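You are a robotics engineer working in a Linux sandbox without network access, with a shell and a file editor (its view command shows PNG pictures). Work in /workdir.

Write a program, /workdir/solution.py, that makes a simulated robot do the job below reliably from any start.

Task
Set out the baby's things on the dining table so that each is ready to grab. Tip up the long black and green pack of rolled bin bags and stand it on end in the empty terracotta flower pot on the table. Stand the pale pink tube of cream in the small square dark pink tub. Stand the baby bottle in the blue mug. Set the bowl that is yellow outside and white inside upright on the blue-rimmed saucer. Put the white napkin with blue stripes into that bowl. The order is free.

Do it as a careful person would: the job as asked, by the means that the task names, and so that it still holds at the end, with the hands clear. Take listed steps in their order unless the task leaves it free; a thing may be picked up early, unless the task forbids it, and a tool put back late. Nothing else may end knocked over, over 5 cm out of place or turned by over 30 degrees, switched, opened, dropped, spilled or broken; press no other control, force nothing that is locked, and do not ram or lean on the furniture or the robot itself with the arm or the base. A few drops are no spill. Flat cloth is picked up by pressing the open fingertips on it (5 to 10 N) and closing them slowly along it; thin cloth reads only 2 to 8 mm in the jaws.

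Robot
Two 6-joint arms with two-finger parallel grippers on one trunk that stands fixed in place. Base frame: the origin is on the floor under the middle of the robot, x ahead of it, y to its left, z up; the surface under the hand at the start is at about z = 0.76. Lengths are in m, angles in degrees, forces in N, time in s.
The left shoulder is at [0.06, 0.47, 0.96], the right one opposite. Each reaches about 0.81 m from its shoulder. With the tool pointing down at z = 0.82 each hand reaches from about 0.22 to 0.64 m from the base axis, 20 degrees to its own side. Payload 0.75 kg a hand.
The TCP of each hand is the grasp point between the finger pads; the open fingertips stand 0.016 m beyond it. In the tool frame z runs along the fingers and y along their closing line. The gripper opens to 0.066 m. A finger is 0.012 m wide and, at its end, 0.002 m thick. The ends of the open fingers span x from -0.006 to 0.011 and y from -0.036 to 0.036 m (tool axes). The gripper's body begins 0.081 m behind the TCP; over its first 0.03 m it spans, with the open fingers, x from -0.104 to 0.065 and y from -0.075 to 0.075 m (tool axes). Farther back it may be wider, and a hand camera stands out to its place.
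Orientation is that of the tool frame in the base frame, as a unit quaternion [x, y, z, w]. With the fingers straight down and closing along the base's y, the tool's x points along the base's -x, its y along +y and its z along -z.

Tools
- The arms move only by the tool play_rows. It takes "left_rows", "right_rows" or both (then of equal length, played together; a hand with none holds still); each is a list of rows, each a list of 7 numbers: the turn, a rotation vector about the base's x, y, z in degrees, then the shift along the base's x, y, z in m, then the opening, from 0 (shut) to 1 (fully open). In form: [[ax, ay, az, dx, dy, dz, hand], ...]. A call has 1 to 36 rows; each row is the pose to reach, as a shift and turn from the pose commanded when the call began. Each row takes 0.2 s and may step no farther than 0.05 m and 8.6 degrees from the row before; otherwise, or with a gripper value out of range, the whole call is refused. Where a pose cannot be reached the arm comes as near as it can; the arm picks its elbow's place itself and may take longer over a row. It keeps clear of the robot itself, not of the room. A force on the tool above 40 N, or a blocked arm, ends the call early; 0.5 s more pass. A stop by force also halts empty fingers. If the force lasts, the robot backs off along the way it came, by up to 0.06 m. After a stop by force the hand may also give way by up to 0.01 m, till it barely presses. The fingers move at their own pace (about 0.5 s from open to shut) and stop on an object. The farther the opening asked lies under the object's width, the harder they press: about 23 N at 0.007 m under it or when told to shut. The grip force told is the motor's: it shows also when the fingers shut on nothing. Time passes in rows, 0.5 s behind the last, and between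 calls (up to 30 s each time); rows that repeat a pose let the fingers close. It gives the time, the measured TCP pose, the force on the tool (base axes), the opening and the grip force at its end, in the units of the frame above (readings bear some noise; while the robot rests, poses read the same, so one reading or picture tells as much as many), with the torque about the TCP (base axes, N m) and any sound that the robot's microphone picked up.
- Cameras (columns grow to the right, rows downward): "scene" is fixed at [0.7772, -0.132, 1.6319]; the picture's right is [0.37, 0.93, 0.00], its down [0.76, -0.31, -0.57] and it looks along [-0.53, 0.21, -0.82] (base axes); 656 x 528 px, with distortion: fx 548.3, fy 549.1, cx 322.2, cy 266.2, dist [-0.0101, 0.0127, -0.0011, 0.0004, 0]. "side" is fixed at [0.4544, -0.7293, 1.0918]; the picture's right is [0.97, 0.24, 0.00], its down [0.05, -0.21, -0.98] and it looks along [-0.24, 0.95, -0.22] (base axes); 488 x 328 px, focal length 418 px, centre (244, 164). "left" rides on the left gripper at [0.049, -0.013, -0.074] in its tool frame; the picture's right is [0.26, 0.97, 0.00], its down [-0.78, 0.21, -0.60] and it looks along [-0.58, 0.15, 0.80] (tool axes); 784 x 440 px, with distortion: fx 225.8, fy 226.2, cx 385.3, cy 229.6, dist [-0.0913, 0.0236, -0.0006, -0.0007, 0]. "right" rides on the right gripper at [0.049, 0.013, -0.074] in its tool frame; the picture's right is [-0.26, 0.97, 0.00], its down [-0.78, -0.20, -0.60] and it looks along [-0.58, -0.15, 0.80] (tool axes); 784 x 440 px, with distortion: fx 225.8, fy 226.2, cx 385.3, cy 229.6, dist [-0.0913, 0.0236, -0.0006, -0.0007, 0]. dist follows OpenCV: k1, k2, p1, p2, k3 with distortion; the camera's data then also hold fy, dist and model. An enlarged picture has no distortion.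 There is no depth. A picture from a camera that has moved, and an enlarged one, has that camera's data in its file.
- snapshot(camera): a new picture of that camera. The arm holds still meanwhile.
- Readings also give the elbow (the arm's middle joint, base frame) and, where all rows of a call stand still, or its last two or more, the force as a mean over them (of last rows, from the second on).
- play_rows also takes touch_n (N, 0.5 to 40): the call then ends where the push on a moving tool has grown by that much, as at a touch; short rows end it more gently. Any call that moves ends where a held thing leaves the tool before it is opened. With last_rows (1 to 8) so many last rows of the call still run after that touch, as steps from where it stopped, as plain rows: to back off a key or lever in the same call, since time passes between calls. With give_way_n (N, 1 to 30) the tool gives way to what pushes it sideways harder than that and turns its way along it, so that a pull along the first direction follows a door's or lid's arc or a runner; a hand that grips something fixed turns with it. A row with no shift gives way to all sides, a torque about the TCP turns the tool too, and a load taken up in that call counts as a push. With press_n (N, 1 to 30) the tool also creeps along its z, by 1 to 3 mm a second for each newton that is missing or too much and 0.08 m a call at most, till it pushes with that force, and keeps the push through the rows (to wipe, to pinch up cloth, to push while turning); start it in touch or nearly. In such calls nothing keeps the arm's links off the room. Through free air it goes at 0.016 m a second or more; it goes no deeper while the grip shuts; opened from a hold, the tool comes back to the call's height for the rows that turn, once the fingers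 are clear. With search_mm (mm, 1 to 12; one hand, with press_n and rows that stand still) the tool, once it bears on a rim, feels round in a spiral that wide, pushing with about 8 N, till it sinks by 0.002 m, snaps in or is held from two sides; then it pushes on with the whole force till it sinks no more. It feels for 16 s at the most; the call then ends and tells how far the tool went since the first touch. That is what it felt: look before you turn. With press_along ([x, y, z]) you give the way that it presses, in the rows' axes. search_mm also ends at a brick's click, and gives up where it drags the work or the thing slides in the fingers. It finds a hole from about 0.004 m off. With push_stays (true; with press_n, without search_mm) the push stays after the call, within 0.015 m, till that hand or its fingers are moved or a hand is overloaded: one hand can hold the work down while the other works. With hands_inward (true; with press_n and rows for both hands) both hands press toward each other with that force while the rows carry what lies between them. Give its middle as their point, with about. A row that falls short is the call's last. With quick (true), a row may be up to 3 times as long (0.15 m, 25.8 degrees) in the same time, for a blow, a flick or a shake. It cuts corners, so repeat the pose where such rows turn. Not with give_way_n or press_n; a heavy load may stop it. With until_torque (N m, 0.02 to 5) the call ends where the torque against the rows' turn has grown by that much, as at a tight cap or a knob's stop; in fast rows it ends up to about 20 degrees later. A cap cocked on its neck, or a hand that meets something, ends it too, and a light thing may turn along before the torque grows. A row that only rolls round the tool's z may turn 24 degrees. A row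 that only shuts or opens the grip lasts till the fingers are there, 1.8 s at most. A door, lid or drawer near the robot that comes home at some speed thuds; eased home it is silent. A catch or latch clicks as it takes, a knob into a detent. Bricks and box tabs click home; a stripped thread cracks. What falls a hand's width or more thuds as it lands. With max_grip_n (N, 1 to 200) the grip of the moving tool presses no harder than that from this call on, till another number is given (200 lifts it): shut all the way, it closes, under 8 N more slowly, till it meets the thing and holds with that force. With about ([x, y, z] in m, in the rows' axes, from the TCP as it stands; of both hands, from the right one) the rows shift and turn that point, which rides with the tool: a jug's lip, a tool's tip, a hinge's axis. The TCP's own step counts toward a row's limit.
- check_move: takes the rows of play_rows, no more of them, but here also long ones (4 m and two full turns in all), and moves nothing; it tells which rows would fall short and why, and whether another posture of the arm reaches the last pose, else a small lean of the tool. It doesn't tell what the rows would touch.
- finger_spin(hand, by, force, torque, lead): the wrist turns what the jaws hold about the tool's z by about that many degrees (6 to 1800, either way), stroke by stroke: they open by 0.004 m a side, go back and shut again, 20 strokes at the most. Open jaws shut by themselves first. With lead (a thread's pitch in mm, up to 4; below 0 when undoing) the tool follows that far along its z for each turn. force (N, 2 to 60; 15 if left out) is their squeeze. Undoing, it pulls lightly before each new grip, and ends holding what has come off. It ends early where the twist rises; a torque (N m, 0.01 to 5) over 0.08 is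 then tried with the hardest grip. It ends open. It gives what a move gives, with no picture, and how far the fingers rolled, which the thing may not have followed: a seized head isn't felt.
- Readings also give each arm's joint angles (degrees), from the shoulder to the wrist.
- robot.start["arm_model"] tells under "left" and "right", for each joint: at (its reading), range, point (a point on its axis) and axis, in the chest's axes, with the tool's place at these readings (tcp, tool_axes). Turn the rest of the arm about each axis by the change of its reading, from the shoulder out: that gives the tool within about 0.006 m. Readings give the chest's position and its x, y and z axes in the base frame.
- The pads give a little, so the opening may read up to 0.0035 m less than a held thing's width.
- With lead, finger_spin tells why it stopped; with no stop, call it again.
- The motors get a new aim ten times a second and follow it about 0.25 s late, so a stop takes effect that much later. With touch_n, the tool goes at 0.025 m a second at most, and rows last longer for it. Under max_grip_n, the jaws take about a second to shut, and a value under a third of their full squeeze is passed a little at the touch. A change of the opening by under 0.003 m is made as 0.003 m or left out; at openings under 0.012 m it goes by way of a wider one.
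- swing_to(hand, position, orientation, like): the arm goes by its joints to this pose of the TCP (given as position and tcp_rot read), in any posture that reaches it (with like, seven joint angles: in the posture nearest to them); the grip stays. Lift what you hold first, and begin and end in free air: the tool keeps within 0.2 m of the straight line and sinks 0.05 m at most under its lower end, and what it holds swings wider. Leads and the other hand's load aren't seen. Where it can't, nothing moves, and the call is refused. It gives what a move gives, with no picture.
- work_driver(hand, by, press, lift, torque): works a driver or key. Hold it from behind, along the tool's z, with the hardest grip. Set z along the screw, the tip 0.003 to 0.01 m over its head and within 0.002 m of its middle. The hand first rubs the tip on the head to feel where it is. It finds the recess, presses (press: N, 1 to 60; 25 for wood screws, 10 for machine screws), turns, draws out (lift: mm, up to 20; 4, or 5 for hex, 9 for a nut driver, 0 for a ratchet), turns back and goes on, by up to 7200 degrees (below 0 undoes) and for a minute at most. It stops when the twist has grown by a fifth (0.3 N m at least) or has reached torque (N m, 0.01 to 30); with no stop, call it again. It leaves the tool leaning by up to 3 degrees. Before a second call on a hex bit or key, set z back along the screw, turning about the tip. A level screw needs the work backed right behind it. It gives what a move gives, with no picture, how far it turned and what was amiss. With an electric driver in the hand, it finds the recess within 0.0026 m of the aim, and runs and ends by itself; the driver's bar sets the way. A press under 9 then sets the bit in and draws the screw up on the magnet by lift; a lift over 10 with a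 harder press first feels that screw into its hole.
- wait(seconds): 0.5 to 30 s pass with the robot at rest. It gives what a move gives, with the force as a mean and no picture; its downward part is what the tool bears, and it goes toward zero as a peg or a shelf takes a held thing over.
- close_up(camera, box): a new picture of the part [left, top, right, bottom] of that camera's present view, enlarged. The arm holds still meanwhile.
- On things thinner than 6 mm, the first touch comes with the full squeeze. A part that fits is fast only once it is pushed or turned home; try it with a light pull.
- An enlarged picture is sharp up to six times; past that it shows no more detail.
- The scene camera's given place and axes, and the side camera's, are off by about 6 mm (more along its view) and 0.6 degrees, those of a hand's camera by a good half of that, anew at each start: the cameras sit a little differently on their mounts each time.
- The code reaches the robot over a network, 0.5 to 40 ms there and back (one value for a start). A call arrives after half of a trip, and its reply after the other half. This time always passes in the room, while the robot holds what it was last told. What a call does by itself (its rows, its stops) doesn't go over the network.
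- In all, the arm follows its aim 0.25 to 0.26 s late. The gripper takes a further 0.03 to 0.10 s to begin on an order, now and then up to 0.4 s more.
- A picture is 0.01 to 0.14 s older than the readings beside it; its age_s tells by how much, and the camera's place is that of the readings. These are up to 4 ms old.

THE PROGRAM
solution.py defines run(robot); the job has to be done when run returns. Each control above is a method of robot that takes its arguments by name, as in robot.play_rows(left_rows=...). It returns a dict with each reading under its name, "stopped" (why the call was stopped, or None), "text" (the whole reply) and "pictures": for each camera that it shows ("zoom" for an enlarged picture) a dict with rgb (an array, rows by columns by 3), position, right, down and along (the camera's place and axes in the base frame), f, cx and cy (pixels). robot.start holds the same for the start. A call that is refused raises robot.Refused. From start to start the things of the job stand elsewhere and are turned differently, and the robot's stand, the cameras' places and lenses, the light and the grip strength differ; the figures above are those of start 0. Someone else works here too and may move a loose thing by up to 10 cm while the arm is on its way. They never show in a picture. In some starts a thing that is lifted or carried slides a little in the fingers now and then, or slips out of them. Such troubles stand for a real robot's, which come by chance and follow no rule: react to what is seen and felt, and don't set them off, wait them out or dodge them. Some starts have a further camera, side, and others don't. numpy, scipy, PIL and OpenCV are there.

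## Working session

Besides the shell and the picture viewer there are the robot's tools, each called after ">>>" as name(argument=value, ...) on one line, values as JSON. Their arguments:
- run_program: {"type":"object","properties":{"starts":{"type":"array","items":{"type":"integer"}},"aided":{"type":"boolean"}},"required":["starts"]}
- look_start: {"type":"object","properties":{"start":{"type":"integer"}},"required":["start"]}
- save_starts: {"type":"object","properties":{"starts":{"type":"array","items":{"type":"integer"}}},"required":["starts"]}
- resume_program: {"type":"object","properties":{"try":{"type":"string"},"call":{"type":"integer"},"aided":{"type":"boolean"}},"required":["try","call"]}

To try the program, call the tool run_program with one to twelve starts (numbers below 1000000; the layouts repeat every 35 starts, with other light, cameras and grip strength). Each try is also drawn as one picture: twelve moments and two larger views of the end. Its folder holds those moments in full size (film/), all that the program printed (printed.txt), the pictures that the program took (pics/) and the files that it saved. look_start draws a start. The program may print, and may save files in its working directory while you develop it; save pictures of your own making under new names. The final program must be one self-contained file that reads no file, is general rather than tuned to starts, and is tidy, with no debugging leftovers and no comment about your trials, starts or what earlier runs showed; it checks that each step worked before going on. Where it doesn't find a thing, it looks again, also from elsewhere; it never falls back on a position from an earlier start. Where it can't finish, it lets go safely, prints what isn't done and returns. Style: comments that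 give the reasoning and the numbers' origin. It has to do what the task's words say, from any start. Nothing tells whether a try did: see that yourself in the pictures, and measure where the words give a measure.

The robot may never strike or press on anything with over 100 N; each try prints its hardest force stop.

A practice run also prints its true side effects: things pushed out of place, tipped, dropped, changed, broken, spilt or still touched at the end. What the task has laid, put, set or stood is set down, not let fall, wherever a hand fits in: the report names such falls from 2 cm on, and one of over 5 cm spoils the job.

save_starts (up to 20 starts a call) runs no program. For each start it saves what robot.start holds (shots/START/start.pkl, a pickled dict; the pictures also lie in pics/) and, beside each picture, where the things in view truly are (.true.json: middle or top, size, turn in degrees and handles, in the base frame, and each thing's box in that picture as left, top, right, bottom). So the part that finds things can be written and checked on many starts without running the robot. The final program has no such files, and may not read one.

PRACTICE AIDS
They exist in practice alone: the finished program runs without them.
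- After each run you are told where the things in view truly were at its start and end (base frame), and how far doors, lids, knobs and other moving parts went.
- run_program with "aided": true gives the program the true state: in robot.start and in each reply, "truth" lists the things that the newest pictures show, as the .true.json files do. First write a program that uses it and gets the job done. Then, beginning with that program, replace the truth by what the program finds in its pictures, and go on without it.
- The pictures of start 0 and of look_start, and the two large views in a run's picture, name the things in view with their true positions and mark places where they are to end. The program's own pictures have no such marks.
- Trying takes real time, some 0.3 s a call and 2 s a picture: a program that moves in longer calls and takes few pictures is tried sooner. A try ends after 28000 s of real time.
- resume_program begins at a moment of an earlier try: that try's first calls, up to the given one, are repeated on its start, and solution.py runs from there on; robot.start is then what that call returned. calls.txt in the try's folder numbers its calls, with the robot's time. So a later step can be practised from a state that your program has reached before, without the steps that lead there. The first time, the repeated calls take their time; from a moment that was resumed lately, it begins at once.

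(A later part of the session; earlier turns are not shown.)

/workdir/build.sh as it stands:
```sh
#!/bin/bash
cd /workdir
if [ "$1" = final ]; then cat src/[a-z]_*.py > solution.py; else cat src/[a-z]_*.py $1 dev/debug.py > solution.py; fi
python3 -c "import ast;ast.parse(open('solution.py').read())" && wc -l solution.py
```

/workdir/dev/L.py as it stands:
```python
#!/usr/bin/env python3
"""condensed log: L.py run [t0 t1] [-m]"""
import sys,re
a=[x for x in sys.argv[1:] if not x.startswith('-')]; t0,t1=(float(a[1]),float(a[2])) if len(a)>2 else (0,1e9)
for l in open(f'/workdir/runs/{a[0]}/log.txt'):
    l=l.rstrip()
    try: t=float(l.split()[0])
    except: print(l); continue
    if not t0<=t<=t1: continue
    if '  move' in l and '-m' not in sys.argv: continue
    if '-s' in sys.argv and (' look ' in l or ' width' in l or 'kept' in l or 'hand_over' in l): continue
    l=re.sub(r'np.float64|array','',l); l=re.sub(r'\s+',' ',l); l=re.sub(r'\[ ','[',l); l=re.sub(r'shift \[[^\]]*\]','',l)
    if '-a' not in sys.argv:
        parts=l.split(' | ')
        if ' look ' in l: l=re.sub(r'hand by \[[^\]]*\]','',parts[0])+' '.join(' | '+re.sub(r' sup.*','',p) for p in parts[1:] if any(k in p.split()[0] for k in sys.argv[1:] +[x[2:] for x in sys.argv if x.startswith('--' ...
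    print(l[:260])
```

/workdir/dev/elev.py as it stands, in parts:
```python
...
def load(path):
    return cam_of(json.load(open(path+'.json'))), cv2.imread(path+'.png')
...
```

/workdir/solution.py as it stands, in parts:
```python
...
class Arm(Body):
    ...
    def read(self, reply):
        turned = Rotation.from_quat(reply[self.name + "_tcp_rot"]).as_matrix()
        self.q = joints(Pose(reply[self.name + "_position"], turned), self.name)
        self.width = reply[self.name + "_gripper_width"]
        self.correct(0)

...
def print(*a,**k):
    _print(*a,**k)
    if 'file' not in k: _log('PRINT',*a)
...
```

```bash
cd /workdir && cat src/b_view.py
```

```text
# ----------------------------------------------------------------- pictures

# Colours as ranges of log(R/G), log(G/B) and log brightness, after the picture has been
# balanced so that the yellow tablecloth reads CLOTH. That takes out exposure and colour cast.
CLOTH = np.array([0.10, 0.32, 0.0])
COLOURS = {
    "crimson": [((0.7, 9), (-9, 0.05), (-9, 9))],
    "clay": [((0.40, 1.1), (0.22, 9), (-9, 0.3))],
    "white": [((-0.02, 0.14), (-0.02, 0.20), (-0.6, 9))],
    "china": [((-0.02, 0.16), (0.02, 0.23), (-1.5, 9))],
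    "pink": [((0.14, 0.55), (-0.2, 0.10), (-0.8, 9))],
    "salmon": [((0.17, 0.6), (-0.02, 0.19), (-0.8, 9))],
    "green": [((-9, -0.15), (0.25, 9), (-9, 9))],
    "wrapper": [((-9, -0.1), (0.2, 9), (-9, 9)), ((-9, 0.22), (-0.3, 0.15), (-9, -0.8)), ((-9, 0.35), (-0.3, 0.33), (-9, -1.3))],
    "black": [((-9, 0.7), (-0.5, 0.6), (-9, -0.75))],
    "blue": [((-9, -0.15), (-9, -0.45), (-9, 9))],
    "stripe": [((-0.4, -0.07), (-0.45, -0.06), (-1.3, 9))],
    "napkin": [((-0.4, 0.14), (-0.45, 0.16), (-1.1, 9))],
}
SOFT = np.array([0.05, 0.06, 0.3])      # over this much beyond its range a colour fades out


def sample(image, uv):
    flat = uv.reshape(len(uv), -1, 2).astype(np.float32)
    return cv2.remap(image, flat, None, cv2.INTER_LINEAR).reshape(uv.shape[:-1] + image.shape[2:])


class Body:
    """Something whose pose is estimated: a thing or a camera. It may ride on a carrier (a hand, a pot)."""

    def __init__(self, pose, name=None):
        self.name, self.carrier, self.place = name, None, pose

    @property
    def pose(self):
        return self.carrier.pose * self.place if self.carrier else self.place

    def hand_to(self, carrier):
        self.carrier, self.place = carrier, carrier.pose.inv() * self.pose if carrier else self.pose

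    def basis(self):
        """Turn and shift, in base axes, for each of the six numbers that correct the pose."""
        return np.kron(np.eye(2), self.pose.R)

    def correct(self, step):
        self.place = self.place * Pose(step[3:], rotation(step[:3]))

    @property
    def lying(self):
        return abs(self.pose.R[2, 2]) < 0.5

    def spread(self, degrees, mm):
        """Covariance of those six numbers, for a doubt about and along the base's axes."""
        sigma = np.r_[np.radians(degrees) * np.ones(3), np.ones(3) * mm / 1000]
        return self.basis().T @ np.diag(sigma ** 2) @ self.basis()

    def leeway(self, mm):
        """The same for a move of about `mm`, in the ways that are open to a thing where it is."""
        if isinstance(self.carrier, Arm):       # between the pads it mostly swings about the closing line
            link = np.kron(np.eye(2), self.place.R.T)
            link[3:, :3] = self.place.R.T @ np.cross(self.place.p, np.eye(3))
            sigma = mm * np.r_[np.radians([0.8, 2, 0.8]), 0.001, 0.0004, 0.001]
            return link @ np.diag(sigma ** 2) @ link.T
        if self.carrier:
            return self.spread(mm, mm)
        yaw = mm if self.lying or self.name in SYMMETRY else 0.02       # on the table it slides, turns or rolls
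        roll = np.radians(mm) * (self.lying and self.name == "pack")
        return self.spread(np.array([0.02, 0.02, yaw]), np.array([mm, mm, 0.05])) + np.diag([0, 0, roll ** 2, 0, 0, 0])


class Doubt:
    """Joint covariance of the poses of some bodies."""

    def __init__(self, spreads):
        self.columns, self.matrix = {}, np.zeros((0, 0))
        for body, spread in spreads.items():
            self.reset(body, spread)

    def reset(self, body, spread):
        if body not in self.columns:
            self.columns[body] = slice(len(self.matrix), len(self.matrix) + 6)
            self.matrix = np.pad(self.matrix, (0, 6))
        self.matrix[self.columns[body]] = self.matrix[:, self.columns[body]] = 0
        self.widen(body, spread)

    def widen(self, body, spread):
        self.matrix[self.columns[body], self.columns[body]] += spread


def camera_pose(picture):
    axes = np.array([picture["right"], picture["down"], picture["along"]], float).T
    return Pose(picture["position"], Rotation.from_matrix(axes).as_matrix())


class View:
    """One picture, taken by a camera that sits at `mount` on `body`."""

    def __init__(self, picture, body, mount=Pose()):
        self.body, self.mount = body, mount
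        self.f = np.array([picture["f"], picture.get("fy", picture["f"])])
        self.centre = np.array([picture["cx"], picture["cy"]])
        self.dist = np.array(picture.get("dist", np.zeros(5)))
        self.rgb = cv2.GaussianBlur(picture["rgb"].astype(np.float32), (0, 0), 0.7)
        self.light = cv2.GaussianBlur(picture["rgb"].astype(np.float32) ** 2, (0, 0), 0.7)
        self.free = np.pad(np.ones(np.array(self.rgb.shape[:2]) - 6, np.float32), 3)
        self.maps = {}
        r, g, b = np.log(self.rgb + 12).transpose(2, 0, 1)     # 12: keeps the grain of dark pixels small
        self.tone = np.dstack([r - g, g - b, (r + g + b) / 3])
        self.tone += (CLOTH - self.cloth_tone()).astype(np.float32)

    @property
    def pose(self):
        return self.body.pose * self.mount

    @property
    def steep(self):
        """Whether it looks down on the table; from the side, things and lines run together."""
        return self.pose.R[2, 2] < -0.45

    def cloth_tone(self):
        grid = np.stack(np.meshgrid(np.arange(0.25, 0.75, 0.01), np.arange(-0.2, 0.42, 0.01), TABLE), -1)
        tones = sample(self.tone, self.project(grid.reshape(-1, 3)))
        yellow = (abs(tones[:, 0] - 0.1) < 0.16) & (abs(tones[:, 1] - 0.37) < 0.2) & (tones[:, 2] > 4.2)
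        return np.median(tones[yellow], 0) if yellow.sum() > 30 else CLOTH + [0, 0, 5.1]

    def pixels(self, local):
        """Pixels of points in the camera's frame; points behind it land far outside the picture."""
        x, y = (np.clip(local[..., i] / np.maximum(local[..., 2], 1e-3), -4, 4) for i in (0, 1))
        k1, k2, p1, p2, k3 = self.dist
        r2 = x * x + y * y
        k = 1 + r2 * (k1 + r2 * (k2 + r2 * k3))
        k += 2 * (p1 * y + p2 * x)
        return np.stack([(x * k + p2 * r2) * self.f[0] + self.centre[0], (y * k + p1 * r2) * self.f[1] + self.centre[1]], -1)

    def project(self, points):
        return self.pixels(self.pose.local(points))

    def like(self, colour):
        """How much each pixel looks like the colour, 0 to 1. For "line": how blue and dark it is."""
        if colour not in self.maps:
            if colour == "line":
                self.maps[colour] = self.tone @ np.float32([-1, -1, -0.7])
            else:
                fits = []
                for ranges in np.array(COLOURS[colour], np.float32):
                    beyond = np.maximum(ranges[:, 0] - self.tone, self.tone - ranges[:, 1]) / SOFT
                    fits.append(np.clip(1 - np.maximum.reduce(list(beyond.transpose(2, 0, 1))), 0, 1))
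                self.maps[colour] = np.max(fits, 0).astype(np.float32)
        return self.maps[colour]

    def outline(self, points, count):
        """Points along the outline of a convex set: in space, in pixels, and their outward normals."""
        pose = self.pose
        nearness = 1 / np.linalg.norm(points - pose.p, axis=1, keepdims=True)
        rays = (points - pose.p) * nearness
        # The hull is taken as seen straight on, so that it is right also for things beside the camera.
        ahead = unit(rays.mean(0))
        across = unit(np.array([ahead[1], -ahead[0], 0]) + 1e-6)
        flat = rays @ np.c_[across, np.cross(ahead, across)] / np.maximum(rays @ ahead, 0.02)[:, None]
        loop = cv2.convexHull(flat.astype(np.float32), returnPoints=False)[:, 0]
        corners = np.c_[rays, nearness][np.r_[loop, loop[0]]]
        run = np.r_[0, np.cumsum(np.linalg.norm(np.diff(corners[:, :3], axis=0), axis=1))]
        at = ((np.arange(count) + 0.5) / count + np.array([[0], [0.002], [-0.002]])) * run[-1]
        mixed = np.stack([np.interp(at, run, column) for column in corners.T], -1)
        on = pose.p + mixed[..., :3] / mixed[..., 3:]
        uv = self.pixels(pose.local(on))
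        along = (uv[1] - uv[2]) / (np.linalg.norm(uv[1] - uv[2], axis=1, keepdims=True) + 1e-9)
        return on[0], uv[0], along[:, ::-1] * [1, -1]

    def cover(self, points, margin):
        """Mark what lies behind a piece of the robot as not seen."""
        depth = self.pose.local(points)[:, 2]
        if depth.max() > 0.02:
            forward = np.maximum(0.005 - depth, 0)[:, None] * self.pose.R[:, 2]
            polygon = np.clip(self.outline(points + forward, 300)[1], -3000, 3000).astype(np.int32)
            cv2.fillPoly(self.free, [polygon], 0)
            cv2.polylines(self.free, [polygon], True, 0, 2 * margin)

    def contrast(self, colour, uv, normal, gap):
        """How well the pixels `gap` to either side of the points fit an outline of the colour, 0 to 1."""
        image = self.like(colour)
        inside, outside = sample(image, uv - gap * normal), sample(image, uv + gap * normal)
        if colour == "line":        # the blue lines stand out by 0.1 to 0.5, by distance
            return np.clip((sample(image, uv) - np.maximum(inside, outside)) / 0.12, 0, 1)
        return np.clip(inside - outside, 0, 1)


class Trace:
    """The stretches of one part's outline that nothing hides in a view."""

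    def __init__(self, view, thing, part, things):
        self.view, self.thing, self.colour = view, thing, part.colour
        eye = view.pose.p
        size = part.radius * view.f[0] / np.linalg.norm(thing.pose.apply(part.middle) - eye)
        count = int(np.clip(1.2 * size, 24, 80))
        points, uv, normal = view.outline(thing.pose.apply(part.points), count)
        depth = view.pose.local(points)[:, 2]
        seen = (sample(view.free, uv) > 0.99) & (depth > 0.02)
        sight = (eye - points) / np.linalg.norm(eye - points, axis=1, keepdims=True)
        for other in things if seen.any() else ():
            for piece in SHAPES[other.name]:
                if piece is part or piece.planes is None:
                    continue
                if np.linalg.norm(np.cross(other.pose.apply(piece.middle) - points, sight), axis=1).min() > piece.radius + 0.003:
                    continue
                if other is not thing:
                    start, grown = points + 0.004 * sight, 0.002
                elif piece.colour == part.colour:       # no edge shows in front of the same colour either
                    start, grown = points - 0.2 * sight, -0.0005
                else:
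                    start, grown = points + 0.004 * sight, -0.0005
                seen &= ~piece.blocks(other.pose.local(start), other.pose.local(eye), grown)
        self.points, self.uv, self.normal = points[seen], uv[seen], normal[seen]
        self.weight = min(1.0, 30 / count)          # neighbouring points share their errors
        self.scale = view.f[0] / np.maximum(depth[seen], 0.05) / 1000           # pixels per mm
        self.gap = np.maximum(1.8, 2.2 * self.scale * (self.colour == "line"))[:, None, None]

    def match(self, reach):
        """For each point: pixels along its normal to the best edge within reach, and how good that is."""
        steps = np.arange(-reach - 1, reach + 1.1, 0.5)
        normal = self.normal[:, None]
        uv = self.uv[:, None] + steps[:, None] * normal
        fits = self.view.contrast(self.colour, uv, normal, self.gap) * sample(self.view.free, uv)
        if self.colour == "line":
            blue = self.view.like("line")
            peak = 2 * sample(blue, uv) - sample(blue, uv - self.gap * normal) - sample(blue, uv + self.gap * normal)
        else:
            peak = np.linalg.norm(sample(self.view.light, uv + 0.7 * normal) - sample(self.view.light, uv - 0.7 * normal), axis=2)
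        # The colour says which edge it is, the steepest change says exactly where it lies.
        top = np.zeros(peak.shape, bool)
        top[:, 1:-1] = (peak[:, 1:-1] >= peak[:, 2:]) & (peak[:, 1:-1] > peak[:, :-2])
        fits = cv2.dilate(fits, np.ones((1, 3))) * top
        best = (fits * np.maximum(peak, 0) ** 0.3 * np.exp(-0.5 * (steps / (1.2 * reach)) ** 2)).argmax(1)
        rows, best = np.arange(len(best)), np.clip(best, 1, len(steps) - 2)
        a, b, c = (peak[rows, best + k] for k in (-1, 0, 1))
        fine = np.clip((c - a) / np.maximum(2 * b - a - c, 1e-6) / 4, -0.25, 0.25)
        return steps[best] + fine, fits[rows, best]


def traces(views, wanted, things):
    found = [Trace(view, thing, part, things) for view in views for thing in wanted
             for part in SHAPES[thing.name] if part.colour]
    return [trace for trace in found if len(trace.points) > 2]


def support(views, thing, things):
    """Share of the thing's expected outline that the pictures show, and on how many points that rests."""
    hits = total = 0.0
    for trace in traces(views, [thing], things):
        offset, fits = trace.match(3)
        hits += trace.weight * (np.minimum(1.5 * fits, 1) * (abs(offset) < 1.3 + 0.8 * trace.scale)).sum()
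        total += trace.weight * len(fits)
    return hits / max(total, 1), total


def absent(views, thing, things):
    """Whether the pictures show other colours where the thing should be. A missing outline alone does not
    tell that: there is none where the black pack is seen against the black plate."""
    right = total = 0.0
    for trace in traces(views, [thing], things):
        if trace.colour != "line":
            inside = trace.uv - (1.5 + 2 * trace.scale[:, None]) * trace.normal
            right += trace.weight * sample(trace.view.like(trace.colour), inside).sum()
            total += trace.weight * len(inside)
    return right < 0.5 * total - 3


def fit(views, wanted, things, doubt, reaches, guesses=None):
    """Correct the bodies in `doubt` until the outlines of the `wanted` things lie on the edges in the pictures.

    Robust least squares, a round for each of the `reaches` (mm), with the doubt as its prior;
    the doubt shrinks by what the pictures tell."""
    prior = normal = np.linalg.inv(doubt.matrix)
    moved = np.zeros(len(prior))
    for body, step in (guesses or {}).items():
        body.correct(step)
        moved[doubt.columns[body]] = step
    for reach in reaches:
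        rows, offsets, weights, widths = [], [], [], []
        for trace in traces(views, wanted, things):
            pixels = max(3, round(reach * max(np.median(trace.scale), 0.5)))
            offset, fits = trace.match(pixels)
            slope = ((trace.view.project(trace.points + 1e-4 * np.eye(3)[:, None]) - trace.uv) * trace.normal).sum(2).T / 1e-4
            row = np.zeros((len(offset), len(prior)))
            for body, sign in ((trace.thing, 1), (trace.thing.carrier, 1), (trace.view.body, -1)):
                if body in doubt.columns:
                    lever = trace.points - body.pose.p
                    row[:, doubt.columns[body]] += sign * np.c_[np.cross(lever, slope), slope] @ body.basis()
            sigma = np.hypot(0.7, 0.7 * trace.scale)        # grain of the picture, and 0.7 mm of the shapes
            rows.append(row)
            offsets.append(offset)
            weights.append(fits * trace.weight / sigma ** 2)
            widths.append(np.maximum(sigma, pixels / 4))
        if not rows:
            break
        J, offset, weight, width = (np.concatenate(v) for v in (rows, offsets, weights, widths))
        step = np.zeros(len(prior))
        for widen in (3, 2, 1.5, 1, 1, 1):
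            w = weight / (1 + ((offset - J @ step) / (widen * 1.5 * width)) ** 2) ** 2
            normal = J.T @ (w[:, None] * J) + prior
            step = np.linalg.solve(normal, J.T @ (w * offset) - prior @ moved)
        moved += step
        for body, column in doubt.columns.items():
            body.correct(step[column])
    doubt.matrix = np.linalg.inv(normal)


def merit(views, thing, things):
    """The support, marked down where little of the thing can be seen."""
    share, total = support(views, thing, things)
    return share * total / (total + 10)


CELL = 0.005        # step of the searches


def square(half):
    """Level shifts that fill a square."""
    within = np.arange(-half, half - 1e-9, CELL)
    return np.c_[tuple(grid(within, within, [0.0]))]


def rough_fit(name, poses, offsets, views):
    """Try each of the poses with each of the offsets. Returns the best score and its pose."""
    scores = np.zeros((len(poses.p), len(offsets)))
    for view in views:
        gap = 1.5 + CELL * view.f[0] / max(np.linalg.norm(poses.p.mean(0) - view.pose.p), 0.15)
        for part in SHAPES[name]:
            if part.colour:
                points, _, normal = map(np.array, zip(*(view.outline(each, 20) for each in poses.apply(part.points))))
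                uv = view.project(points[:, None] + offsets[:, None])
                scores += (view.contrast(part.colour, uv, normal[:, None], gap) * sample(view.free, uv)).sum(2)
    pose, offset = np.unravel_index(scores.argmax(), scores.shape)
    return scores.max(), poses[pose].shifted(offsets[offset])


def on_table(name, views, lying, near=None):
    """The likeliest poses of a thing anywhere on the table, or within 0.15 m of `near`."""
    tile = 0.06
    offsets = square(tile / 2)
    key = [part for part in SHAPES[name] if part.colour not in (None, "line")][-1]
    yaws = np.arange(0, 360, 12) if lying else np.arange(0, SYMMETRY.get(name, 1), 20)
    # Outlines are only tried on the tiles where most of the views show the thing's own colour.
    tiles = np.c_[tuple(grid(np.arange(0.23, 0.76, tile), np.arange(-0.27, 0.6, tile)))]
    tiles = tiles[(tiles < [0.52, 0.35]).any(1)]        # the far left corner holds soft toys, as pink as the tube
    if near is not None:
        tiles = tiles[np.linalg.norm(tiles - near[:2], axis=1) < 0.15]
    height = TABLE + (LYING[name][1] if lying else key.middle[2])
    spots = np.c_[tiles, np.full(len(tiles), height)][:, None] + 1.5 * offsets
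    shown = sum(sample(view.like(key.colour), view.project(spots)) for view in views) if len(tiles) else spots[..., 0]
    promise = np.sort(shown, axis=1)[:, -6:].mean(1)
    tiles = tiles[np.argsort(-promise)[:min((promise > 0.5).sum(), 360 // len(yaws))]]
    peaks = [rough_fit(name, resting(name, lying, x, y, yaws), offsets, views) for x, y in tiles]
    return [pose for _, pose in sorted(peaks, key=lambda peak: -peak[0])[:4]]


def best_of(name, poses, carrier, views, others):
    """Fit the thing from each of the poses; returns the best merit and the thing as it was fitted."""
    best = (0.0, None)
    for pose in poses:
        thing = Body(pose, name)
        thing.hand_to(carrier)
        fit(views, [thing], others + [thing], Doubt({thing: thing.leeway(6 if carrier else 15)}), (12, 7, 4))
        best = max(best, (merit(views, thing, others + [thing]), thing), key=lambda pair: pair[0])
    return best


def true_mount(pictures, mount):
    """How a hand's camera truly sits, from the open fingers in its pictures, and how well they fit that.

    The black fingers only show against a bright ground, so each pixel is taken from the picture where it is brightest."""
    brightest = dict(pictures[0], rgb=np.max([picture["rgb"] for picture in pictures], 0))
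    hand = camera_pose(brightest) * mount.inv()
    view, tips = View(brightest, Body(hand), mount), Body(hand, "fingers")
    fit([view], [tips], [tips], Doubt({tips: tips.spread(0.35, 3.5)}), (8, 5, 3, 2, 1))
    return tips.pose.inv() * view.pose, support([view], tips, [tips])[0]


def aim(view, things):
    """First guess for a camera that is far off: the correction that turns it, by up to 9 degrees
    about each axis, so that the outlines fit best."""
    found, pose = traces([view], things, things), view.body.pose
    best = np.zeros(3)
    for degrees, gap in ((np.arange(-9, 9.1, 1.5), 5), (np.arange(-1.5, 1.6, 0.5), 2.5)):
        turns = best + np.radians(np.stack(np.meshgrid(degrees, degrees, degrees[::2]), -1).reshape(-1, 3)) @ pose.R.T
        score = -0.05 * (np.degrees(turns) ** 2).sum(1)
        for trace in found:
            uv = view.project(Pose(pose.p, rotation(-turns)).apply(trace.points - pose.p))
            score += trace.weight * (view.contrast(trace.colour, uv, trace.normal, gap) * sample(view.free, uv)).sum(1)
        best = turns[score.argmax()]
    return np.linalg.solve(view.body.basis(), np.r_[best, 0, 0, 0])
```

```bash
cd /workdir && cat src/d_plan.py; python3 dev/L.py 030_start77 214 245 -m --bottle
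```

```text
# ----------------------------------------------------------------- planning

# Room to keep free beyond the shapes above: the mug's handle, whichever way it points, and the bottle's neck.
KEEP_OFF = {"mug": [Part(rings((50, 18), (70, 38), (70, 60), (52, 77), n=16))], "bottle": [Part(rings((27, 80), (24, 120), n=16))]}
BODY_SKIN = np.vstack([skin(points, 0.02) for points in HAND_BODY])
FOREARM_SKIN = skin(FOREARM, 0.025)
SKINS = {name: np.vstack([skin(part.points, 0.015) for part in parts if part.planes is not None])
         for name, parts in SHAPES.items()}

# For each thing: where it goes, the height of its foot there, and its grip force in N.
JOBS = {"tube": ("tub", 0.004, 12), "bottle": ("mug", 0.011, 20), "pack": ("pot", 0.007, 30), "bowl": ("saucer", 0.010, 30)}
STAND_OFF = 0.06        # the hand comes and leaves along its fingers by this much
LIFT = 0.03
YAWS = np.arange(0, 360, 10)
TOO_TIGHT = 100         # a cost from which a move would touch something


def hand_skin(width):
    return np.vstack([BODY_SKIN] + [skin(points, 0.012) for points in fingers(width)])


def unease(clearance):
    """Cost of passing this near to something; places are known to some 3 mm."""
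    return 20 * np.exp(-np.maximum(clearance, -0.005) / 0.008) + 100 * (clearance < 0.002)


def overhang(table, points):
    """Cost of leaving a thing with its middle near or beyond the rim of what is known to be table."""
    return 300 * np.maximum(table.distance(points) + 0.01, 0)


class Room:
    """Distance to the nearest obstacle, up to FAR, on a grid over the table."""
    CELL, FAR = 0.004, 0.044
    LOW, SIZE = np.array([0.0, -0.4, 0.75]), np.array([190, 270, 70])

    def __init__(self, things):
        axes = [(low + self.CELL * np.arange(n)).astype(np.float32) for low, n in zip(self.LOW, self.SIZE)]
        x, y, z = np.meshgrid(*axes, indexing="ij", sparse=True)
        plate = np.hypot(np.maximum(x - PLATE_EDGE[0], 0), np.maximum(z - PLATE_EDGE[1], 0))
        # The far side of the table is taken by a plant and, toward the wall on the left, by soft toys.
        beyond = np.minimum(np.minimum(0.72 - x, 0.65 - y), np.maximum(0.61 - x, 0.38 - y))
        # The table's height is known exactly, so a third of the usual distance will do there.
        self.grid = np.minimum(np.minimum(plate, 3 * (z - TABLE)), np.minimum(beyond, self.FAR))
        for thing in things:
            for part in SHAPES[thing.name] + KEEP_OFF.get(thing.name, []):
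                if part.planes is not None:
                    corners = thing.pose.apply(part.points)
                    region = tuple(map(slice, self.cell(corners.min(0) - self.FAR), self.cell(corners.max(0) + self.FAR)))
                    points = np.stack(np.meshgrid(*(a[r] for a, r in zip(axes, region)), indexing="ij"), -1)
                    self.grid[region] = np.minimum(self.grid[region], part.distance(thing.pose.local(points)))

    def cell(self, points):
        return np.clip(((points - self.LOW) / self.CELL + 0.5).astype(int), 0, self.SIZE - 1)

    def clearance(self, poses, points):
        return self.grid[tuple(np.moveaxis(self.cell(poses.apply(points)), -1, 0))].min(-1)

    def cost(self, side, poses, points):
        """Cost of each of an array of tool poses: infinite out of reach; high near obstacles and joint limits,
        with the arm stretched, and with the forearm rolled, where the wrist's play makes the hand's pose less sure."""
        q = joints(poses, side)
        margin = joint_margin(q)
        cost = np.full(len(q), np.inf)
        for some in np.array_split(np.flatnonzero(margin > 0), 1 + len(q) // 500):
            clear = np.minimum(self.clearance(poses[some], points), self.clearance(links(q[some], side)[1], FOREARM_SKIN))
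            cost[some] = unease(clear) + 2 * np.exp(-margin[some] / np.radians(6)) + 0.7 * abs(q[some, 3])
        return cost + np.exp((STRAINED - q[:, 2]) / np.radians(7))

    def visit_cost(self, side, tools, points, rise):
        """Cost of coming to the tool poses along the fingers and of rising from them, or the other way round."""
        cost = self.cost(side, tools, points)
        some = np.flatnonzero(cost < np.inf)
        for by in (STAND_OFF / 2, STAND_OFF):
            cost[some] = np.maximum(cost[some], self.cost(side, tools[some].backed(by), points))
        cost[some] += self.cost(side, tools[some].shifted(rise * UP), points)
        return cost


def middle(thing):
    return thing.pose.apply(HEIGHT[thing.name] / 2 * UP)


def end_for_end(name):
    return Pose(HEIGHT[name] * UP, turn("x", 180))


def footings(thing):
    """Frames with the origin at the end that is to be the foot and z toward the other end; x is up
    where the thing lies. Only the pack may stand on either end."""
    ends = [thing.pose, thing.pose * end_for_end(thing.name)]
    if not thing.lying:
        return [min(ends, key=lambda end: end.p[2])]
    return [end * Pose(R=turn("z", np.degrees(np.arctan2(end.R[2, 1], end.R[2, 0]))))
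            for end in ends[:1 + (thing.name == "pack")]]


def grip_poses(height, around, tilt, flip=0):
    """Tool poses on a thing's axis. At tilt 0 the fingers point to the foot, at 90 square across the axis."""
    return Pose(height[:, None] * UP, turn("z", around) @ turn("y", tilt) @ DOWN @ turn("z", flip))


# The pack is held on the full roll, far enough up to keep the fingers over the pot's rim and its end
# clear of the palm; the bottle by its collar; the tube near its top.
GRIP_HEIGHTS = {"pack": [0.133, 0.143], "bottle": [0.124], "tube": [0.092]}


def grips(name, lying):
    """Ways to hold a thing, in the frame of its footing: the tool poses as it is taken and as it is
    carried, the cost of each, and the opening to come with."""
    tilts = np.arange(-90, 91, 7.5)
    if name == "bowl":      # the wall 9 mm under the rim, where it leans out by 16 degrees
        around, tilt, flip = grid(YAWS, tilts[abs(tilts) < 55], [0, 180])
        wall = Pose(R=turn("z", around)) * Pose((0, 0.061, 0.056), turn("x", -16))
        poses = wall * grip_poses(0 * tilt, 0, tilt, flip)
        return poses, poses, (tilt / 25) ** 2, np.full(len(tilt), 0.036)
    if lying:
        # The camera had best be on the side that sees the thing (flip 0).
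        around, tilt, last, flip, height = grid(np.arange(-15, 16, 5), tilts[tilts >= 45], [30, 45], [0, 180], GRIP_HEIGHTS[name])
        last = tilt if name == "tube" else last
        back = max(0.025 - LYING[name][1], 0) / np.sin(np.radians(tilt))        # keeps the fingertips off the table
        taken, held = (grip_poses(height, around, each, flip).backed(back) for each in (tilt, last))
        cost, width = (around / 15) ** 2 + flip / 60 + ((tilt - last) / 60) ** 2, np.full(len(tilt), WIDEST)
    else:
        around, tilt, height = grid(np.arange(0, 360, 15 if name == "bottle" else 90), tilts, GRIP_HEIGHTS[name])
        taken = held = grip_poses(height, around, tilt)
        across = (name == "tube") & (around % 180 == 0)     # across its thickness the tube has twice the play
        cost, width = (tilt / 50) ** 2 + 2.0 * ~across, np.where(across, 0.056, WIDEST)
    for poses in (taken, held):
        cost = cost + unease(np.min([part.distance(poses.apply(BODY_SKIN)).min(-1) for part in SHAPES[name][:2]], 0)) / 2
    return taken, held, cost, width


def swings(thing):
    """Held lightly near one end, a lying thing swings down between the pads as that end is raised.
    Only the tube is too light for that: it is lifted as it lies and turned in the air."""
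    return thing.lying and thing.name != "tube"


def tipping(thing, footing, taken, held):
    """Tool poses, straight up, that raise a lying thing to 65 degrees while its foot stays on the table.

    First it swings in the fingers, while gravity's lever is long; then the hand turns with it."""
    angles = np.linspace(0, 65, 9)
    turned = footing * Pose(R=turn("y", angles))
    lowest = turned.apply(footing.local(thing.pose.apply(SKINS[thing.name])))[..., 2].min(1)
    swing = taken.step_to(held)
    tools = turned * taken.stepped(np.minimum(np.radians(angles) / (np.linalg.norm(swing[:3]) + 1e-6), 1)[:, None] * swing)
    return Pose(tools.p[0] + (tools.p[:, 2] - tools.p[0, 2] + lowest[0] - lowest)[:, None] * UP, tools.R)


def hover_height(name):
    """Height above its seat at which the thing's foot clears the rim by 20 mm."""
    return HEIGHT[JOBS[name][0]] - JOBS[name][1] + 0.02


def seats(name):
    """The ways in which the thing's footing can end, in its holder's frame. The pack cannot stand free on its
    sealed edge: it is leant against the pot's rim, with its foot toward that side so that it stays steep."""
    yaw, toward = grid(YAWS, [-1, 1] if name == "pack" else [0])
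    return Pose(JOBS[name][1] * UP, turn("z", yaw)) * Pose(np.outer(toward, [0.01, 0, 0]), turn("y", 9 * toward))


class Plan:
    """One way to take a thing: the arm and its opening, the thing's footing (in its own frame), and the
    tool's pose on that footing as the thing is taken and as it is carried."""

    def __init__(self, cost=np.inf, side=None, width=None, footing=None, taken=None, held=None):
        self.cost, self.side, self.width = cost, side, width
        self.footing, self.taken, self.held = footing, taken, held

    def grasp(self, thing):
        return thing.pose * self.footing * self.taken

    def raising(self, thing):
        """Tool poses from the grasp until the thing is on end, with its foot still where it rests."""
        if swings(thing):
            return tipping(thing, thing.pose * self.footing, self.taken, self.held)
        return stack([self.grasp(thing)] * 2)


def taking_costs(thing, room, choices, failed=()):
    """For each arm, footing and opening, the cost of all the grips; those like a failed plan's cost more."""
    taken, _, own_cost, widths = choices
    for side in SHOULDER:
        for footing in footings(thing):
            for width in np.unique(widths):
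                these = np.flatnonzero((widths == width) & (own_cost < 20))
                tools = footing * taken[these]
                cost = own_cost[these] + room.visit_cost(side, tools, hand_skin(width), LIFT)
                for plan in failed:
                    cost += 4 * (plan.side == side) * (abs(tools.R - plan.grasp(thing).R).max((1, 2)) < 0.25)
                order = np.argsort(cost)
                yield side, footing, width, these[order], cost[order]


def plan_move(thing, holder, room, failed=()):
    """The cheapest way to take the thing and to set it into its holder."""
    name, best = thing.name, Plan()
    taken, held, _, _ = choices = grips(name, thing.lying)
    for side, footing, width, these, cost in taking_costs(thing, room, choices, failed):
        points = hand_skin(width)
        for k, so_far in zip(these[:60], cost):
            if so_far + 1 >= best.cost:
                break
            plan = Plan(so_far, side, width, thing.pose.inv() * footing, taken[k], held[k])
            path, placed = plan.raising(thing), holder.pose * seats(name) * held[k]
            swing = abs(joints(placed, side) - joints(path[-1], side)).max(1)
            plan.cost += (room.visit_cost(side, placed, points, hover_height(name)) + 0.5 * swing).min()
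            plan.cost += room.cost(side, path[1:], points).max() if swings(thing) else 0
            best = min(best, plan, key=lambda each: each.cost)
    return best


# Where a lying thing is pinched to draw it out: tilts, heights from its footing, and how far short of its axis.
PINCHES = {"pack": ([60, 75, 90], [0.105, 0.125, 0.145], [0.008, 0.012]),
           "bottle": ([60, 90, 120], [0.015, 0.04, 0.07, 0.124], [0.004, 0.012]),
           "tube": ([60, 90, 120], [0.015, 0.055, 0.095], [0.012])}


def plan_drag(thing, room, table, failed=()):
    """Close to the base plate or to other things there is no room to take a lying thing and tip it up.
    A shallow, slanting pinch anywhere along it is enough to draw it out. Returns that pinch and where to take it."""
    name, best = thing.name, Plan()
    around, flip, tilt, height, back = grid(np.arange(-40, 41, 5), [0, 180], *PINCHES[name])
    pinches = grip_poses(height, around, tilt, flip).backed(back)
    cost = (around / (10 if name == "tube" else 30)) ** 2 + 200 * back + 20 * abs(height - HEIGHT[name] / 2)
    choices = pinches, pinches, cost, np.full(len(back), WIDEST if name == "bottle" else 0.06)
    for side, footing, width, these, cost in taking_costs(thing, room, choices, failed):
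        if cost[0] < best.cost:
            best = Plan(cost[0], side, width, thing.pose.inv() * footing, pinches[these[0]])
    if best.cost > TOO_TIGHT:
        return Plan(), None
    pinch, body = best.grasp(thing), thing.pose.apply(SKINS[name])
    yaw, dx, dy = grid([-40, -20, -10, 0, 10, 20, 40], np.arange(-0.07, 0.071, 0.01), np.arange(-0.08, 0.081, 0.02))
    goals = Pose(pinch.p + np.c_[dx, dy, 0 * dx], turn("z", yaw) @ pinch.R)
    body = pinch.local(body[body[:, 2] > TABLE + 0.012])
    cost = 30 * np.hypot(dx, dy) + abs(yaw) / 20 + room.visit_cost(best.side, goals, hand_skin(best.width), LIFT) / 2
    cost += overhang(table, goals.apply(pinch.local(middle(thing))[None])[:, 0])
    for poses in (pinch.stepped(pinch.step_to(goals) / 2), goals):
        cost += (unease(room.clearance(poses, body)) + room.cost(best.side, poses, hand_skin(0.05))) / 2
    choices = grips(name, True)
    few = np.argsort(cost)[:50]
    later = [min(each[0] for *_, each in taking_costs(Body(goals[k] * pinch.inv() * thing.pose, name), room, choices)) for k in few]
    return best, goals[few[np.argmin(cost[few] + 2 * np.array(later))]]


def within_reach(poses, side, stretch=STRETCH):
    """The poses, drawn level toward the shoulder as far as the arm's length asks."""
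    wrist = poses.backed(TO_TCP).p - SHOULDER[side]
    allowed = np.sqrt(np.maximum(stretch ** 2 - wrist[..., 2:] ** 2, 1e-4))
    return poses.shifted(wrist * [1, 1, 0] * np.minimum(allowed / np.linalg.norm(wrist[..., :2], axis=-1, keepdims=True) - 1, 0))


def plan_route(side, start, end, room, points):
    """A path up, across and down: the lowest and shortest that keeps the points (tool frame) clear.

    The hand turns as it would with all joints running evenly, so no joint meets its limit on the way."""
    s = np.linspace(0, 1, 30)[:, None]
    turned = links(joints(start, side) * (1 - s) + joints(end, side) * s, side)[2].R
    aside = np.sin(np.pi * s) * unit(np.cross(UP, end.p - start.p))
    best = (np.inf, None)
    for bulge in (0, 0.05, -0.05, 0.1, -0.1, 0.15, -0.15):
        level = Pose(start.p * (1 - s) + end.p * s + bulge * aside, turned)
        lowest = level.apply(points)[..., 2:].min(1)
        for floor, stretch in zip(*grid(TABLE + np.arange(0.035, 0.26, 0.02), [STRETCH, EASY_STRETCH])):
            across = within_reach(level.shifted(np.maximum(floor - lowest, 0) * UP), side, stretch)
            path = stack([*straight(start, across[0])[:-1], *across, *straight(across[-1], end)[1:]])
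            lengths = np.linalg.norm(np.diff(path.p, axis=0), axis=1)
            cost = np.minimum(room.cost(side, path, points), 1000)[1:]
            jump = abs(np.diff(joints(path, side), axis=0)).max()
            total = (cost * (lengths + 0.002)).sum() / 0.05 + 8 * lengths.sum() + 1000 * (jump > 0.6)
            best = min(best, (total, path), key=lambda pair: pair[0])
    return best
214.6 #147 move right to [280.1 -22.3 983.7] tilt 36 len 60 top 984 err [-0.8 -0.1 0.2] [0.4 1.9 -2.1] w 66.1
214.6 #150 seek tube 0.15 1.7s ->0.44 by [4.8 -10. 4.5] tilt 17
214.6 #150 seek bottle 0.07 2.1s kept
214.6 #150 look 26 right  [-1.2 -1.1 3.8]  | tub err [-6.3 2.8 0.5] tilt 0/0 z 0.792  | tube* err [11.1 -0.7 -13.3] tilt 18/45 z 0.812  | bottle err [34.6 373.7 807.9] tilt 0/90 z 0.034 
214.6 #150 PLAN bottle right cost 3.4 (([11.3, 6.5, -99.1]), ([0., 0., 124.]), ([11.3, 6.5, -99.1]), (0.066))
227.9 #152 move right to [279.2 -204.9 973.4] tilt 7 len 184 top 985 err [-0.3 -0.2 -0.2] [0.6 0.3 1.3] w 66.1
227.9 #155 seek bottle 0.06 1.8s kept
227.9 #155 look 27 right  [-16.3 3.7 -6.4]  | tub err [-5.3 2.2 0.5] tilt 0/0 z 0.792  | tube* err [11.3 -1.2 -13.2] tilt 17/45 z 0.812  | bottle err [36.3 373.4 807.9] tilt 0/90 z 0.034 
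232.0 #156 move right to [280.8 -205.6 943.4] tilt 7 len 31 top 968 err [0.4 0.2 -0.2] [-0.5 -1.5 1.6] w 66.1
232.0 #159 seek bottle 0.04 1.8s kept
232.0 #159 look 28 right  [-2.6 0.2 -0.7]  | tube* err [11.8 -1.5 -13.1] tilt 17/45 z 0.812  | bottle err [37.8 363.9 807.9] tilt 0/90 z 0.034 
236.0 #160 move right to [285.7 -213.4 913.6] tilt 7 len 32 top 944 err [0.1 -0.1 0.3] [-0.1 0.3 0.4] w 66.1
236.0 #163 seek bottle 0.05 1.9s kept
236.0 #163 look 29 right  [-1.9 -0.1 -0.4]  | tube* err [12.2 -2. -12.9] tilt 17/45 z 0.812  | bottle err [36.7 360.9 807.9] tilt 0/90 z 0.034 
240.2 #164 move right to [288.1 -214.6 883.9] tilt 7 len 30 top 914 err [-0.2 -0.2 -0. ] [0.1 -0.5 -0.3] w 66.1
243.8 #165 width 0 -> 0.0 force 17.4 hand moved [-0.1 -0.9 -2.3]
243.8 #165 PRINT Trouble: the fingers did not close on the bottle
```

```bash
cd /workdir && ./build.sh final && python3 - <<'E'
import ast,re,collections
s=open('solution.py').read()
t=ast.parse(s)
defs=[]
for n in ast.walk(t):
    if isinstance(n,(ast.FunctionDef,ast.ClassDef)): defs.append(n.name)
for n in t.body:
    if isinstance(n,ast.Assign):
        for x in ast.walk(n.targets[0]):
            if isinstance(x,ast.Name): defs.append(x.id)
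for d in defs:
    c=len(re.findall(r'\b'+d+r'\b',s))
    if c<2: print('unused',d)
# attributes
at=collections.Counter(n.attr for n in ast.walk(t) if isinstance(n,ast.Attribute) and isinstance(n.ctx,ast.Load))
for n in ast.walk(t):
    if isinstance(n,ast.Attribute) and isinstance(n.ctx,ast.Store) and not at[n.attr]: print('attr never read',n.attr)
# unused locals/params
for f in ast.walk(t):
    if isinstance(f,ast.FunctionDef):
        loads={n.id for n in ast.walk(f) if isinstance(n,ast.Name) and isinstance(n.ctx,ast.Load)}
        st={n.id for n in ast.walk(f) if isinstance(n,ast.Name) and isinstance(n.ctx,ast.Store)}|{a.arg for a in f.args.args}
        u=st-loads-{'_','self'}
        if u: print(f.name,u)
print(max(map(len,s.splitlines())), sum(len(l)>130 for l in s.splitlines()))
E
ls shots | head -80 | tr '\n' ' '; ls shots/0 shots/0/pics 2>/dev/null; python3 -m pyflakes solution.py 2>&1 | head
```

```text
1612 solution.py
unused __getitem__
unused __mul__
132 2
0 1 10 11 12 13 14 15 16 17 18 19 2 20 21 22 23 24 25 26 27 28 29 3 30 31 32 33 34 35 36 37 38 39 4 5 6 60 64 7 8 9 shots/0:
pics
start.pkl

shots/0/pics:
000_left.json
000_left.png
000_left.true.json
000_right.json
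000_right.png
000_right.true.json
000_scene.json
000_scene.png
000_scene.true.json
000_side.json
000_side.png
000_side.true.json
python3.13: No module named pyflakes
```

```bash
cd /workdir && python3 - <<'E'
import json
d=json.load(open('shots/0/pics/000_scene.true.json'))
print(json.dumps(d)[:1500])
E
```

```text
{"time_s": 0.0, "things": [{"name": "roll of bin bags", "centre": [0.229, 0.16, 0.786], "size": [0.19, 0.05, 0.053], "yaw": -90.0, "tilt": 2, "foot_top_z": [0.759, 0.814], "box": [312, 229, 414, 279]}, {"name": "flower pot", "top": [0.37, 0.16, 0.767], "size": [0.055, 0.055], "yaw": -90.0}, {"name": "hand cream tube", "centre": [0.323, -0.073, 0.815], "size": [0.045, 0.025, 0.11], "yaw": -96.0, "tilt": 0, "foot_top_z": [0.76, 0.87], "box": [244, 303, 276, 347]}, {"name": "pink caddy", "top": [0.323, 0.027, 0.764], "size": [0.069, 0.079], "yaw": 118.0}, {"name": "baby bottle", "centre": [0.28, -0.149, 0.842], "size": [0.054, 0.054, 0.164], "yaw": 12.0, "tilt": 0, "foot_top_z": [0.76, 0.924], "box": [188, 283, 230, 348]}, {"name": "tea mug", "top": [0.41, -0.138, 0.765], "size": [0.036, 0.036], "yaw": 89.0}, {"name": "breakfast bowl", "centre": [0.536, 0.071, 0.793], "size": [0.13, 0.13, 0.066], "yaw": -9.0, "tilt": 0, "foot_top_z": [0.76, 0.826], "box": [351, 367, 437, 452]}, {"name": "saucer", "centre": [0.27, 0.35, 0.769], "size": [0.136, 0.136, 0.018], "yaw": -90.0, "tilt": 0, "foot_top_z": [0.76, 0.778], "box": [426, 214, 497, 271]}, {"name": "napkin", "centre": [0.431, 0.421, 0.762], "corners": [[0.524, 0.36, 0.77], [0.524, 0.47, 0.771], [0.347, 0.47, 0.761], [0.347, 0.36, 0.761]], "top_z": 0.776, "own_corners": [[0.347, 0.47, 0.76], [0.347, 0.47, 0.761], [0.346, 0.469, 0.761], [0.347, 0.47, 0.761]], "lies_open": 0.28, "box": [485, 258, 593, 351]}, {"name":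 "sponge caddy"
```

```bash
cd /workdir && python3 - <<'E'
import json,numpy as np
S=[];N=[]
for k in range(35):
    d=json.load(open(f'shots/{k}/pics/000_scene.true.json'))
    t={x['name']:x for x in d['things']}
    S.append(t['saucer']['centre'][:2]); N.append(t['napkin']['centre'][:2])
S=np.array(S);N=np.array(N)
print(S.min(0),S.max(0),N.min(0),N.max(0))
E
```

```text
[0.253 0.285] [0.323 0.39 ] [0.431 0.371] [0.481 0.421]
```

```bash
cd /workdir && cat dev/debug.py | head -150; ls dev; grep -n "side\"" dev/*.py | head
```

```text
# ======================= development wrapper (not part of the final program)
import pickle as _pk, traceback as _tb, time as _time
np.set_printoptions(precision=1, suppress=True, linewidth=200)
_NAMES={'roll of bin bags':'pack','flower pot':'pot','hand cream tube':'tube','sponge caddy':'tub','baby bottle':'bottle','tea mug':'mug','breakfast bowl':'bowl','saucer':'saucer','tissue box':'tissue box','napkin':'napkin'}
_L=open('log.txt','w',buffering=1); _D={'truth':{}, 'n':0, 't':0, 'moves':[], 'looks':0, 'calls':0}
def _log(*a): print('%5.1f #%d'%(_D['t'],_D['calls']),*a,file=_L)
class _Spy:
    def __init__(s,r): s.r=r; s.start=r.start; s.Refused=r.Refused; s._t(r.start)
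    def _t(s,o):
        _D['t']=o.get('t',_D['t'])
        for t in o.get('truth',[]) or []:
            if t['name'] in _NAMES: _D['truth'][_NAMES[t['name']]]=dict(t,n=_D['looks'])
    def __getattr__(s,k):
        f=getattr(s.r,k)
        def g(**kw):
            _D['calls']+=1; t0=_time.time(); o=f(**kw); s._t(o); _D.setdefault('real',{}).setdefault(k+kw.get('camera',''),[]).append(_time.time()-t0)
            if k=='play_rows' and (o['stopped'] or any('short' in x or 'reach' in x for x in o) or 'sound' in o['text'].lower() or 0): _log('REPLY',[(x,o[x]) for x in o if 'reach' in x],o['text'].replace('\n',' | ')[:(900 if 'press_n' in kw else 330)])
            return o
        return g
def _mid(t): return t.pose.apply(np.array([0,0,HEIGHT[t.name]/2]))
def _draw(view,things):
    im=np.clip(view.rgb[...,::-1]*(0.6+0.4*view.free[...,None]),0,255).astype(np.uint8).copy()
    for t in traces([view],things,things):
        off,fits=t.match(3)
        for u,o,f,sc in zip(t.uv,off,fits,t.scale):
            cv2.circle(im,tuple((u*16).astype(int).tolist()),16,(0,255,0) if f>.3 and abs(o)<1.3+.8*sc else (0,0,255),-1,cv2.LINE_AA,4)
    return im
_look=World.look
def _look2(self,arm,*a,**k):
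    _D['looks']+=1; before=arm.pose; st={n:(t.pose,t.carrier and t.carrier.name) for n,t in self.things.items()}
    _look(self,arm,*a,**k); views=self.views
    s=before.step_to(arm.pose); txt=''
    ref=[]
    for n,t in self.things.items():
        T=_D['truth'].get(n)
        if T and 'centre' in T and T['n']==_D['looks']:
            c=np.array(T['centre'],float)
            if n=='mug': c[:2]-=.0143*np.array([np.cos(np.radians(T['yaw'])),np.sin(np.radians(T['yaw']))])
            ref.append((n,_mid(t)-c,T))
    m=np.median([r[1] for r in ref],0)*[1,1,0] if ref else 0
    for n,e,T in ref:
        t=self.things[n]
        if t.carrier or np.linalg.norm((e-m)[:2])>.003: txt+=' | %s%s err %s tilt %.0f/%s z %.3f'%(n,'*' if t.carrier else '',(e-m)*1000,np.degrees(np.arccos(min(1,abs(t.pose.R[2,2])))),T.get('tilt'),T['centre'][2])
    for n,t in self.things.items():
        if t.carrier: txt+=' sup %s %.2f/%d'%((n,)+support(views,t,self.all()))
    _log('look',_D['looks'],arm.name,'hand by',np.degrees(s[:3]),s[3:]*1000,'shift',np.round(m*1000,0),txt)
    ims=[_draw(v,self.all()) for v in views]; H=max(i.shape[0] for i in ims)
    cv2.imwrite('look%03d.jpg'%_D['looks'],np.hstack([np.pad(i,((0,H-i.shape[0]),(0,0),(0,0))) for i in ims]),[1,80])
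World.look=_look2
_survey=World.survey
def _survey2(self):
    _survey(self); views=self.views
    _log('survey',' '.join('%s %.2f'%(n,merit(views,t,self.all())) for n,t in self.things.items()),'MISSING' if self.missing() else '',self.missing() or '')
    ims=[_draw(v,self.all()) for v in views]; H=max(i.shape[0] for i in ims)
    cv2.imwrite('look000.jpg',np.hstack([np.pad(i,((0,H-i.shape[0]),(0,0),(0,0))) for i in ims]),[1,80])
World.survey=_survey2
_seek=World.seek
def _seek2(self,name,views):
    old=self.things.get(name); m=old and merit(views,old,self.all()); old=old and _mid(old); t0=_time.process_time(); r=_seek(self,name,views)
    if old is not None: _log('seek',name,'%.2f'%m,'%.1fs'%(_time.process_time()-t0),*(('->%.2f'%merit(views,self.things[name],self.all()),'by',(_mid(self.things[name])-old)*1000,'tilt %.0f'%np.degrees(np.arccos(min(1,abs(self.things[name].pose.R[2,2]))))) if r else ('kept',)))
    elif not r or _D['looks']: _log('seek',name,'found' if r else 'not found',r and _mid(self.things[name])*1000)
    return r
World.seek=_seek2
_follow=Arm.follow
def _follow2(self,path,pace,*a,**k):
    q0,l0=self.q.copy(),self.lead.copy()
    try: return _follow(self,path,pace,*a,**k)
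    finally:
        s=path[-1].step_to(self.pose); want=joints(path[-1],self.name)-self.offset
        _D['moves'].append((self.name,q0,l0,want,self.lead.copy(),self.q.copy(),self.width))
        _log('  move',self.name,'to',path[-1].p*1000,'tilt %.0f'%np.degrees(np.arccos(-path[-1].R[2,2].clip(-1,1))),'len %.0f'%(1000*np.linalg.norm(np.diff(path.p,axis=0),axis=1).sum()),'top %.0f'%(1000*path.p[:,2].max()),'err',np.degrees(s[:3]),s[3:]*1000,'w %.1f'%(self.width*1000))
Arm.follow=_follow2
_sw=Arm.set_width
def _sw2(self,width,*a,**k):
    p=self.pose; r=_sw(self,width,*a,**k); _log('  width %.0f -> %.1f'%(width*1000,self.width*1000),'force',r[self.name+'_grasp_force'],'hand moved',(self.pose.p-p.p)*1000); return r
Arm.set_width=_sw2
_pm=plan_move
def plan_move(thing,*a,**k):
    p=_pm(thing,*a,**k); _log('PLAN',thing.name,p.side,'cost %.1f'%p.cost,p.side and (p.grasp(thing).R[:,2]*100,p.taken.p*1000,p.held.R[:,2]*100,p.width)); return p
_pr=plan_route
def plan_route(*a,**k):
    r=_pr(*a,**k)
    if r[0]>15: _log('  route cost %.1f'%r[0])
    return r
_nab=World.napkin_at_bowl
def _nab2(self):
    r=_nab(self); _log('BOWL share %.3f out %.1f cm2'%(r[0],1e4*np.linalg.norm(r[1],axis=1).sum()),r[1].sum(0)*1e4,'table',len(self.napkin()),_D['truth'].get('napkin',{}).get('corners')); return r
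World.napkin_at_bowl=_nab2
_ho=hand_over
def hand_over(*a):
    r=_ho(*a); _log('  hand_over',r.p*1000,'closing',r.R[:,1]); return r
_play=Arm.play
def _play2(self,*a,**k):
    r=_play(self,*a,**k)
    if 'press_n' in k: _log('  press',self.pose.p*1000,'w %.1f'%(self.width*1000),r[self.name+'_wrist_force'])
    return r
Arm.play=_play2
_print=print
def print(*a,**k):
    _print(*a,**k)
    if 'file' not in k: _log('PRINT',*a)
_run=run
def run(robot):
    t0=_time.time()
    try: _run(_Spy(robot))
    except Exception: _log(_tb.format_exc()); print(_tb.format_exc()[-600:])
    _pk.dump(_D,open('dbg.pkl','wb')); _log('END real %.0f s'%(_time.time()-t0),{k:(len(v),round(sum(v))) for k,v in _D.get('real',{}).items()})
_tm=true_mount
def true_mount(pictures,mount):
    m,s=_tm(pictures,mount); _log('MOUNT',len(pictures),(m.p-mount.p)*1000,'%.2f'%s); return m,s
L.py
P.py
col.py
debug.py
elev.py
explore_lib.py
f1.py
f2.py
f3.py
fr.py
geo.py
k1.py
kin.py
m1.py
m2.py
mc.py
n0.py
n1.py
n2.py
n3.py
n4.py
n5.py
p1.py
p2.py
p3.py
prof.py
q0.py
q1.py
q2.py
s1.py
s2.py
sheet.py
sub.py
t1.py
t2.py
t3.py
t4.py
t5.py
t6.py
t7.py
t8.py
top.py
top2.py
v1.py
w1.py
x_cal.py
x_drop.py
x_lean.py
x_nap.py
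x_nap2.py
x_pack.py
x_probe.py
x_rel.py
x_stretch.py
dev/x_probe.py:6:    for cam in ("scene", "side", "right"):
dev/x_probe.py:8:    p = robot.snapshot(camera="side")["pictures"]["side"]
dev/x_probe.py:10:    robot.close_up(camera="side", box=[int(u[0] - 60), int(u[1] - 60), int(u[0] + 60), int(u[1] + 30)])
dev/x_rel.py:8:        r = robot.snapshot(camera="side")
dev/x_rel.py:9:        z = robot.close_up(camera="side", box=[170, 40, 370, 240])
```

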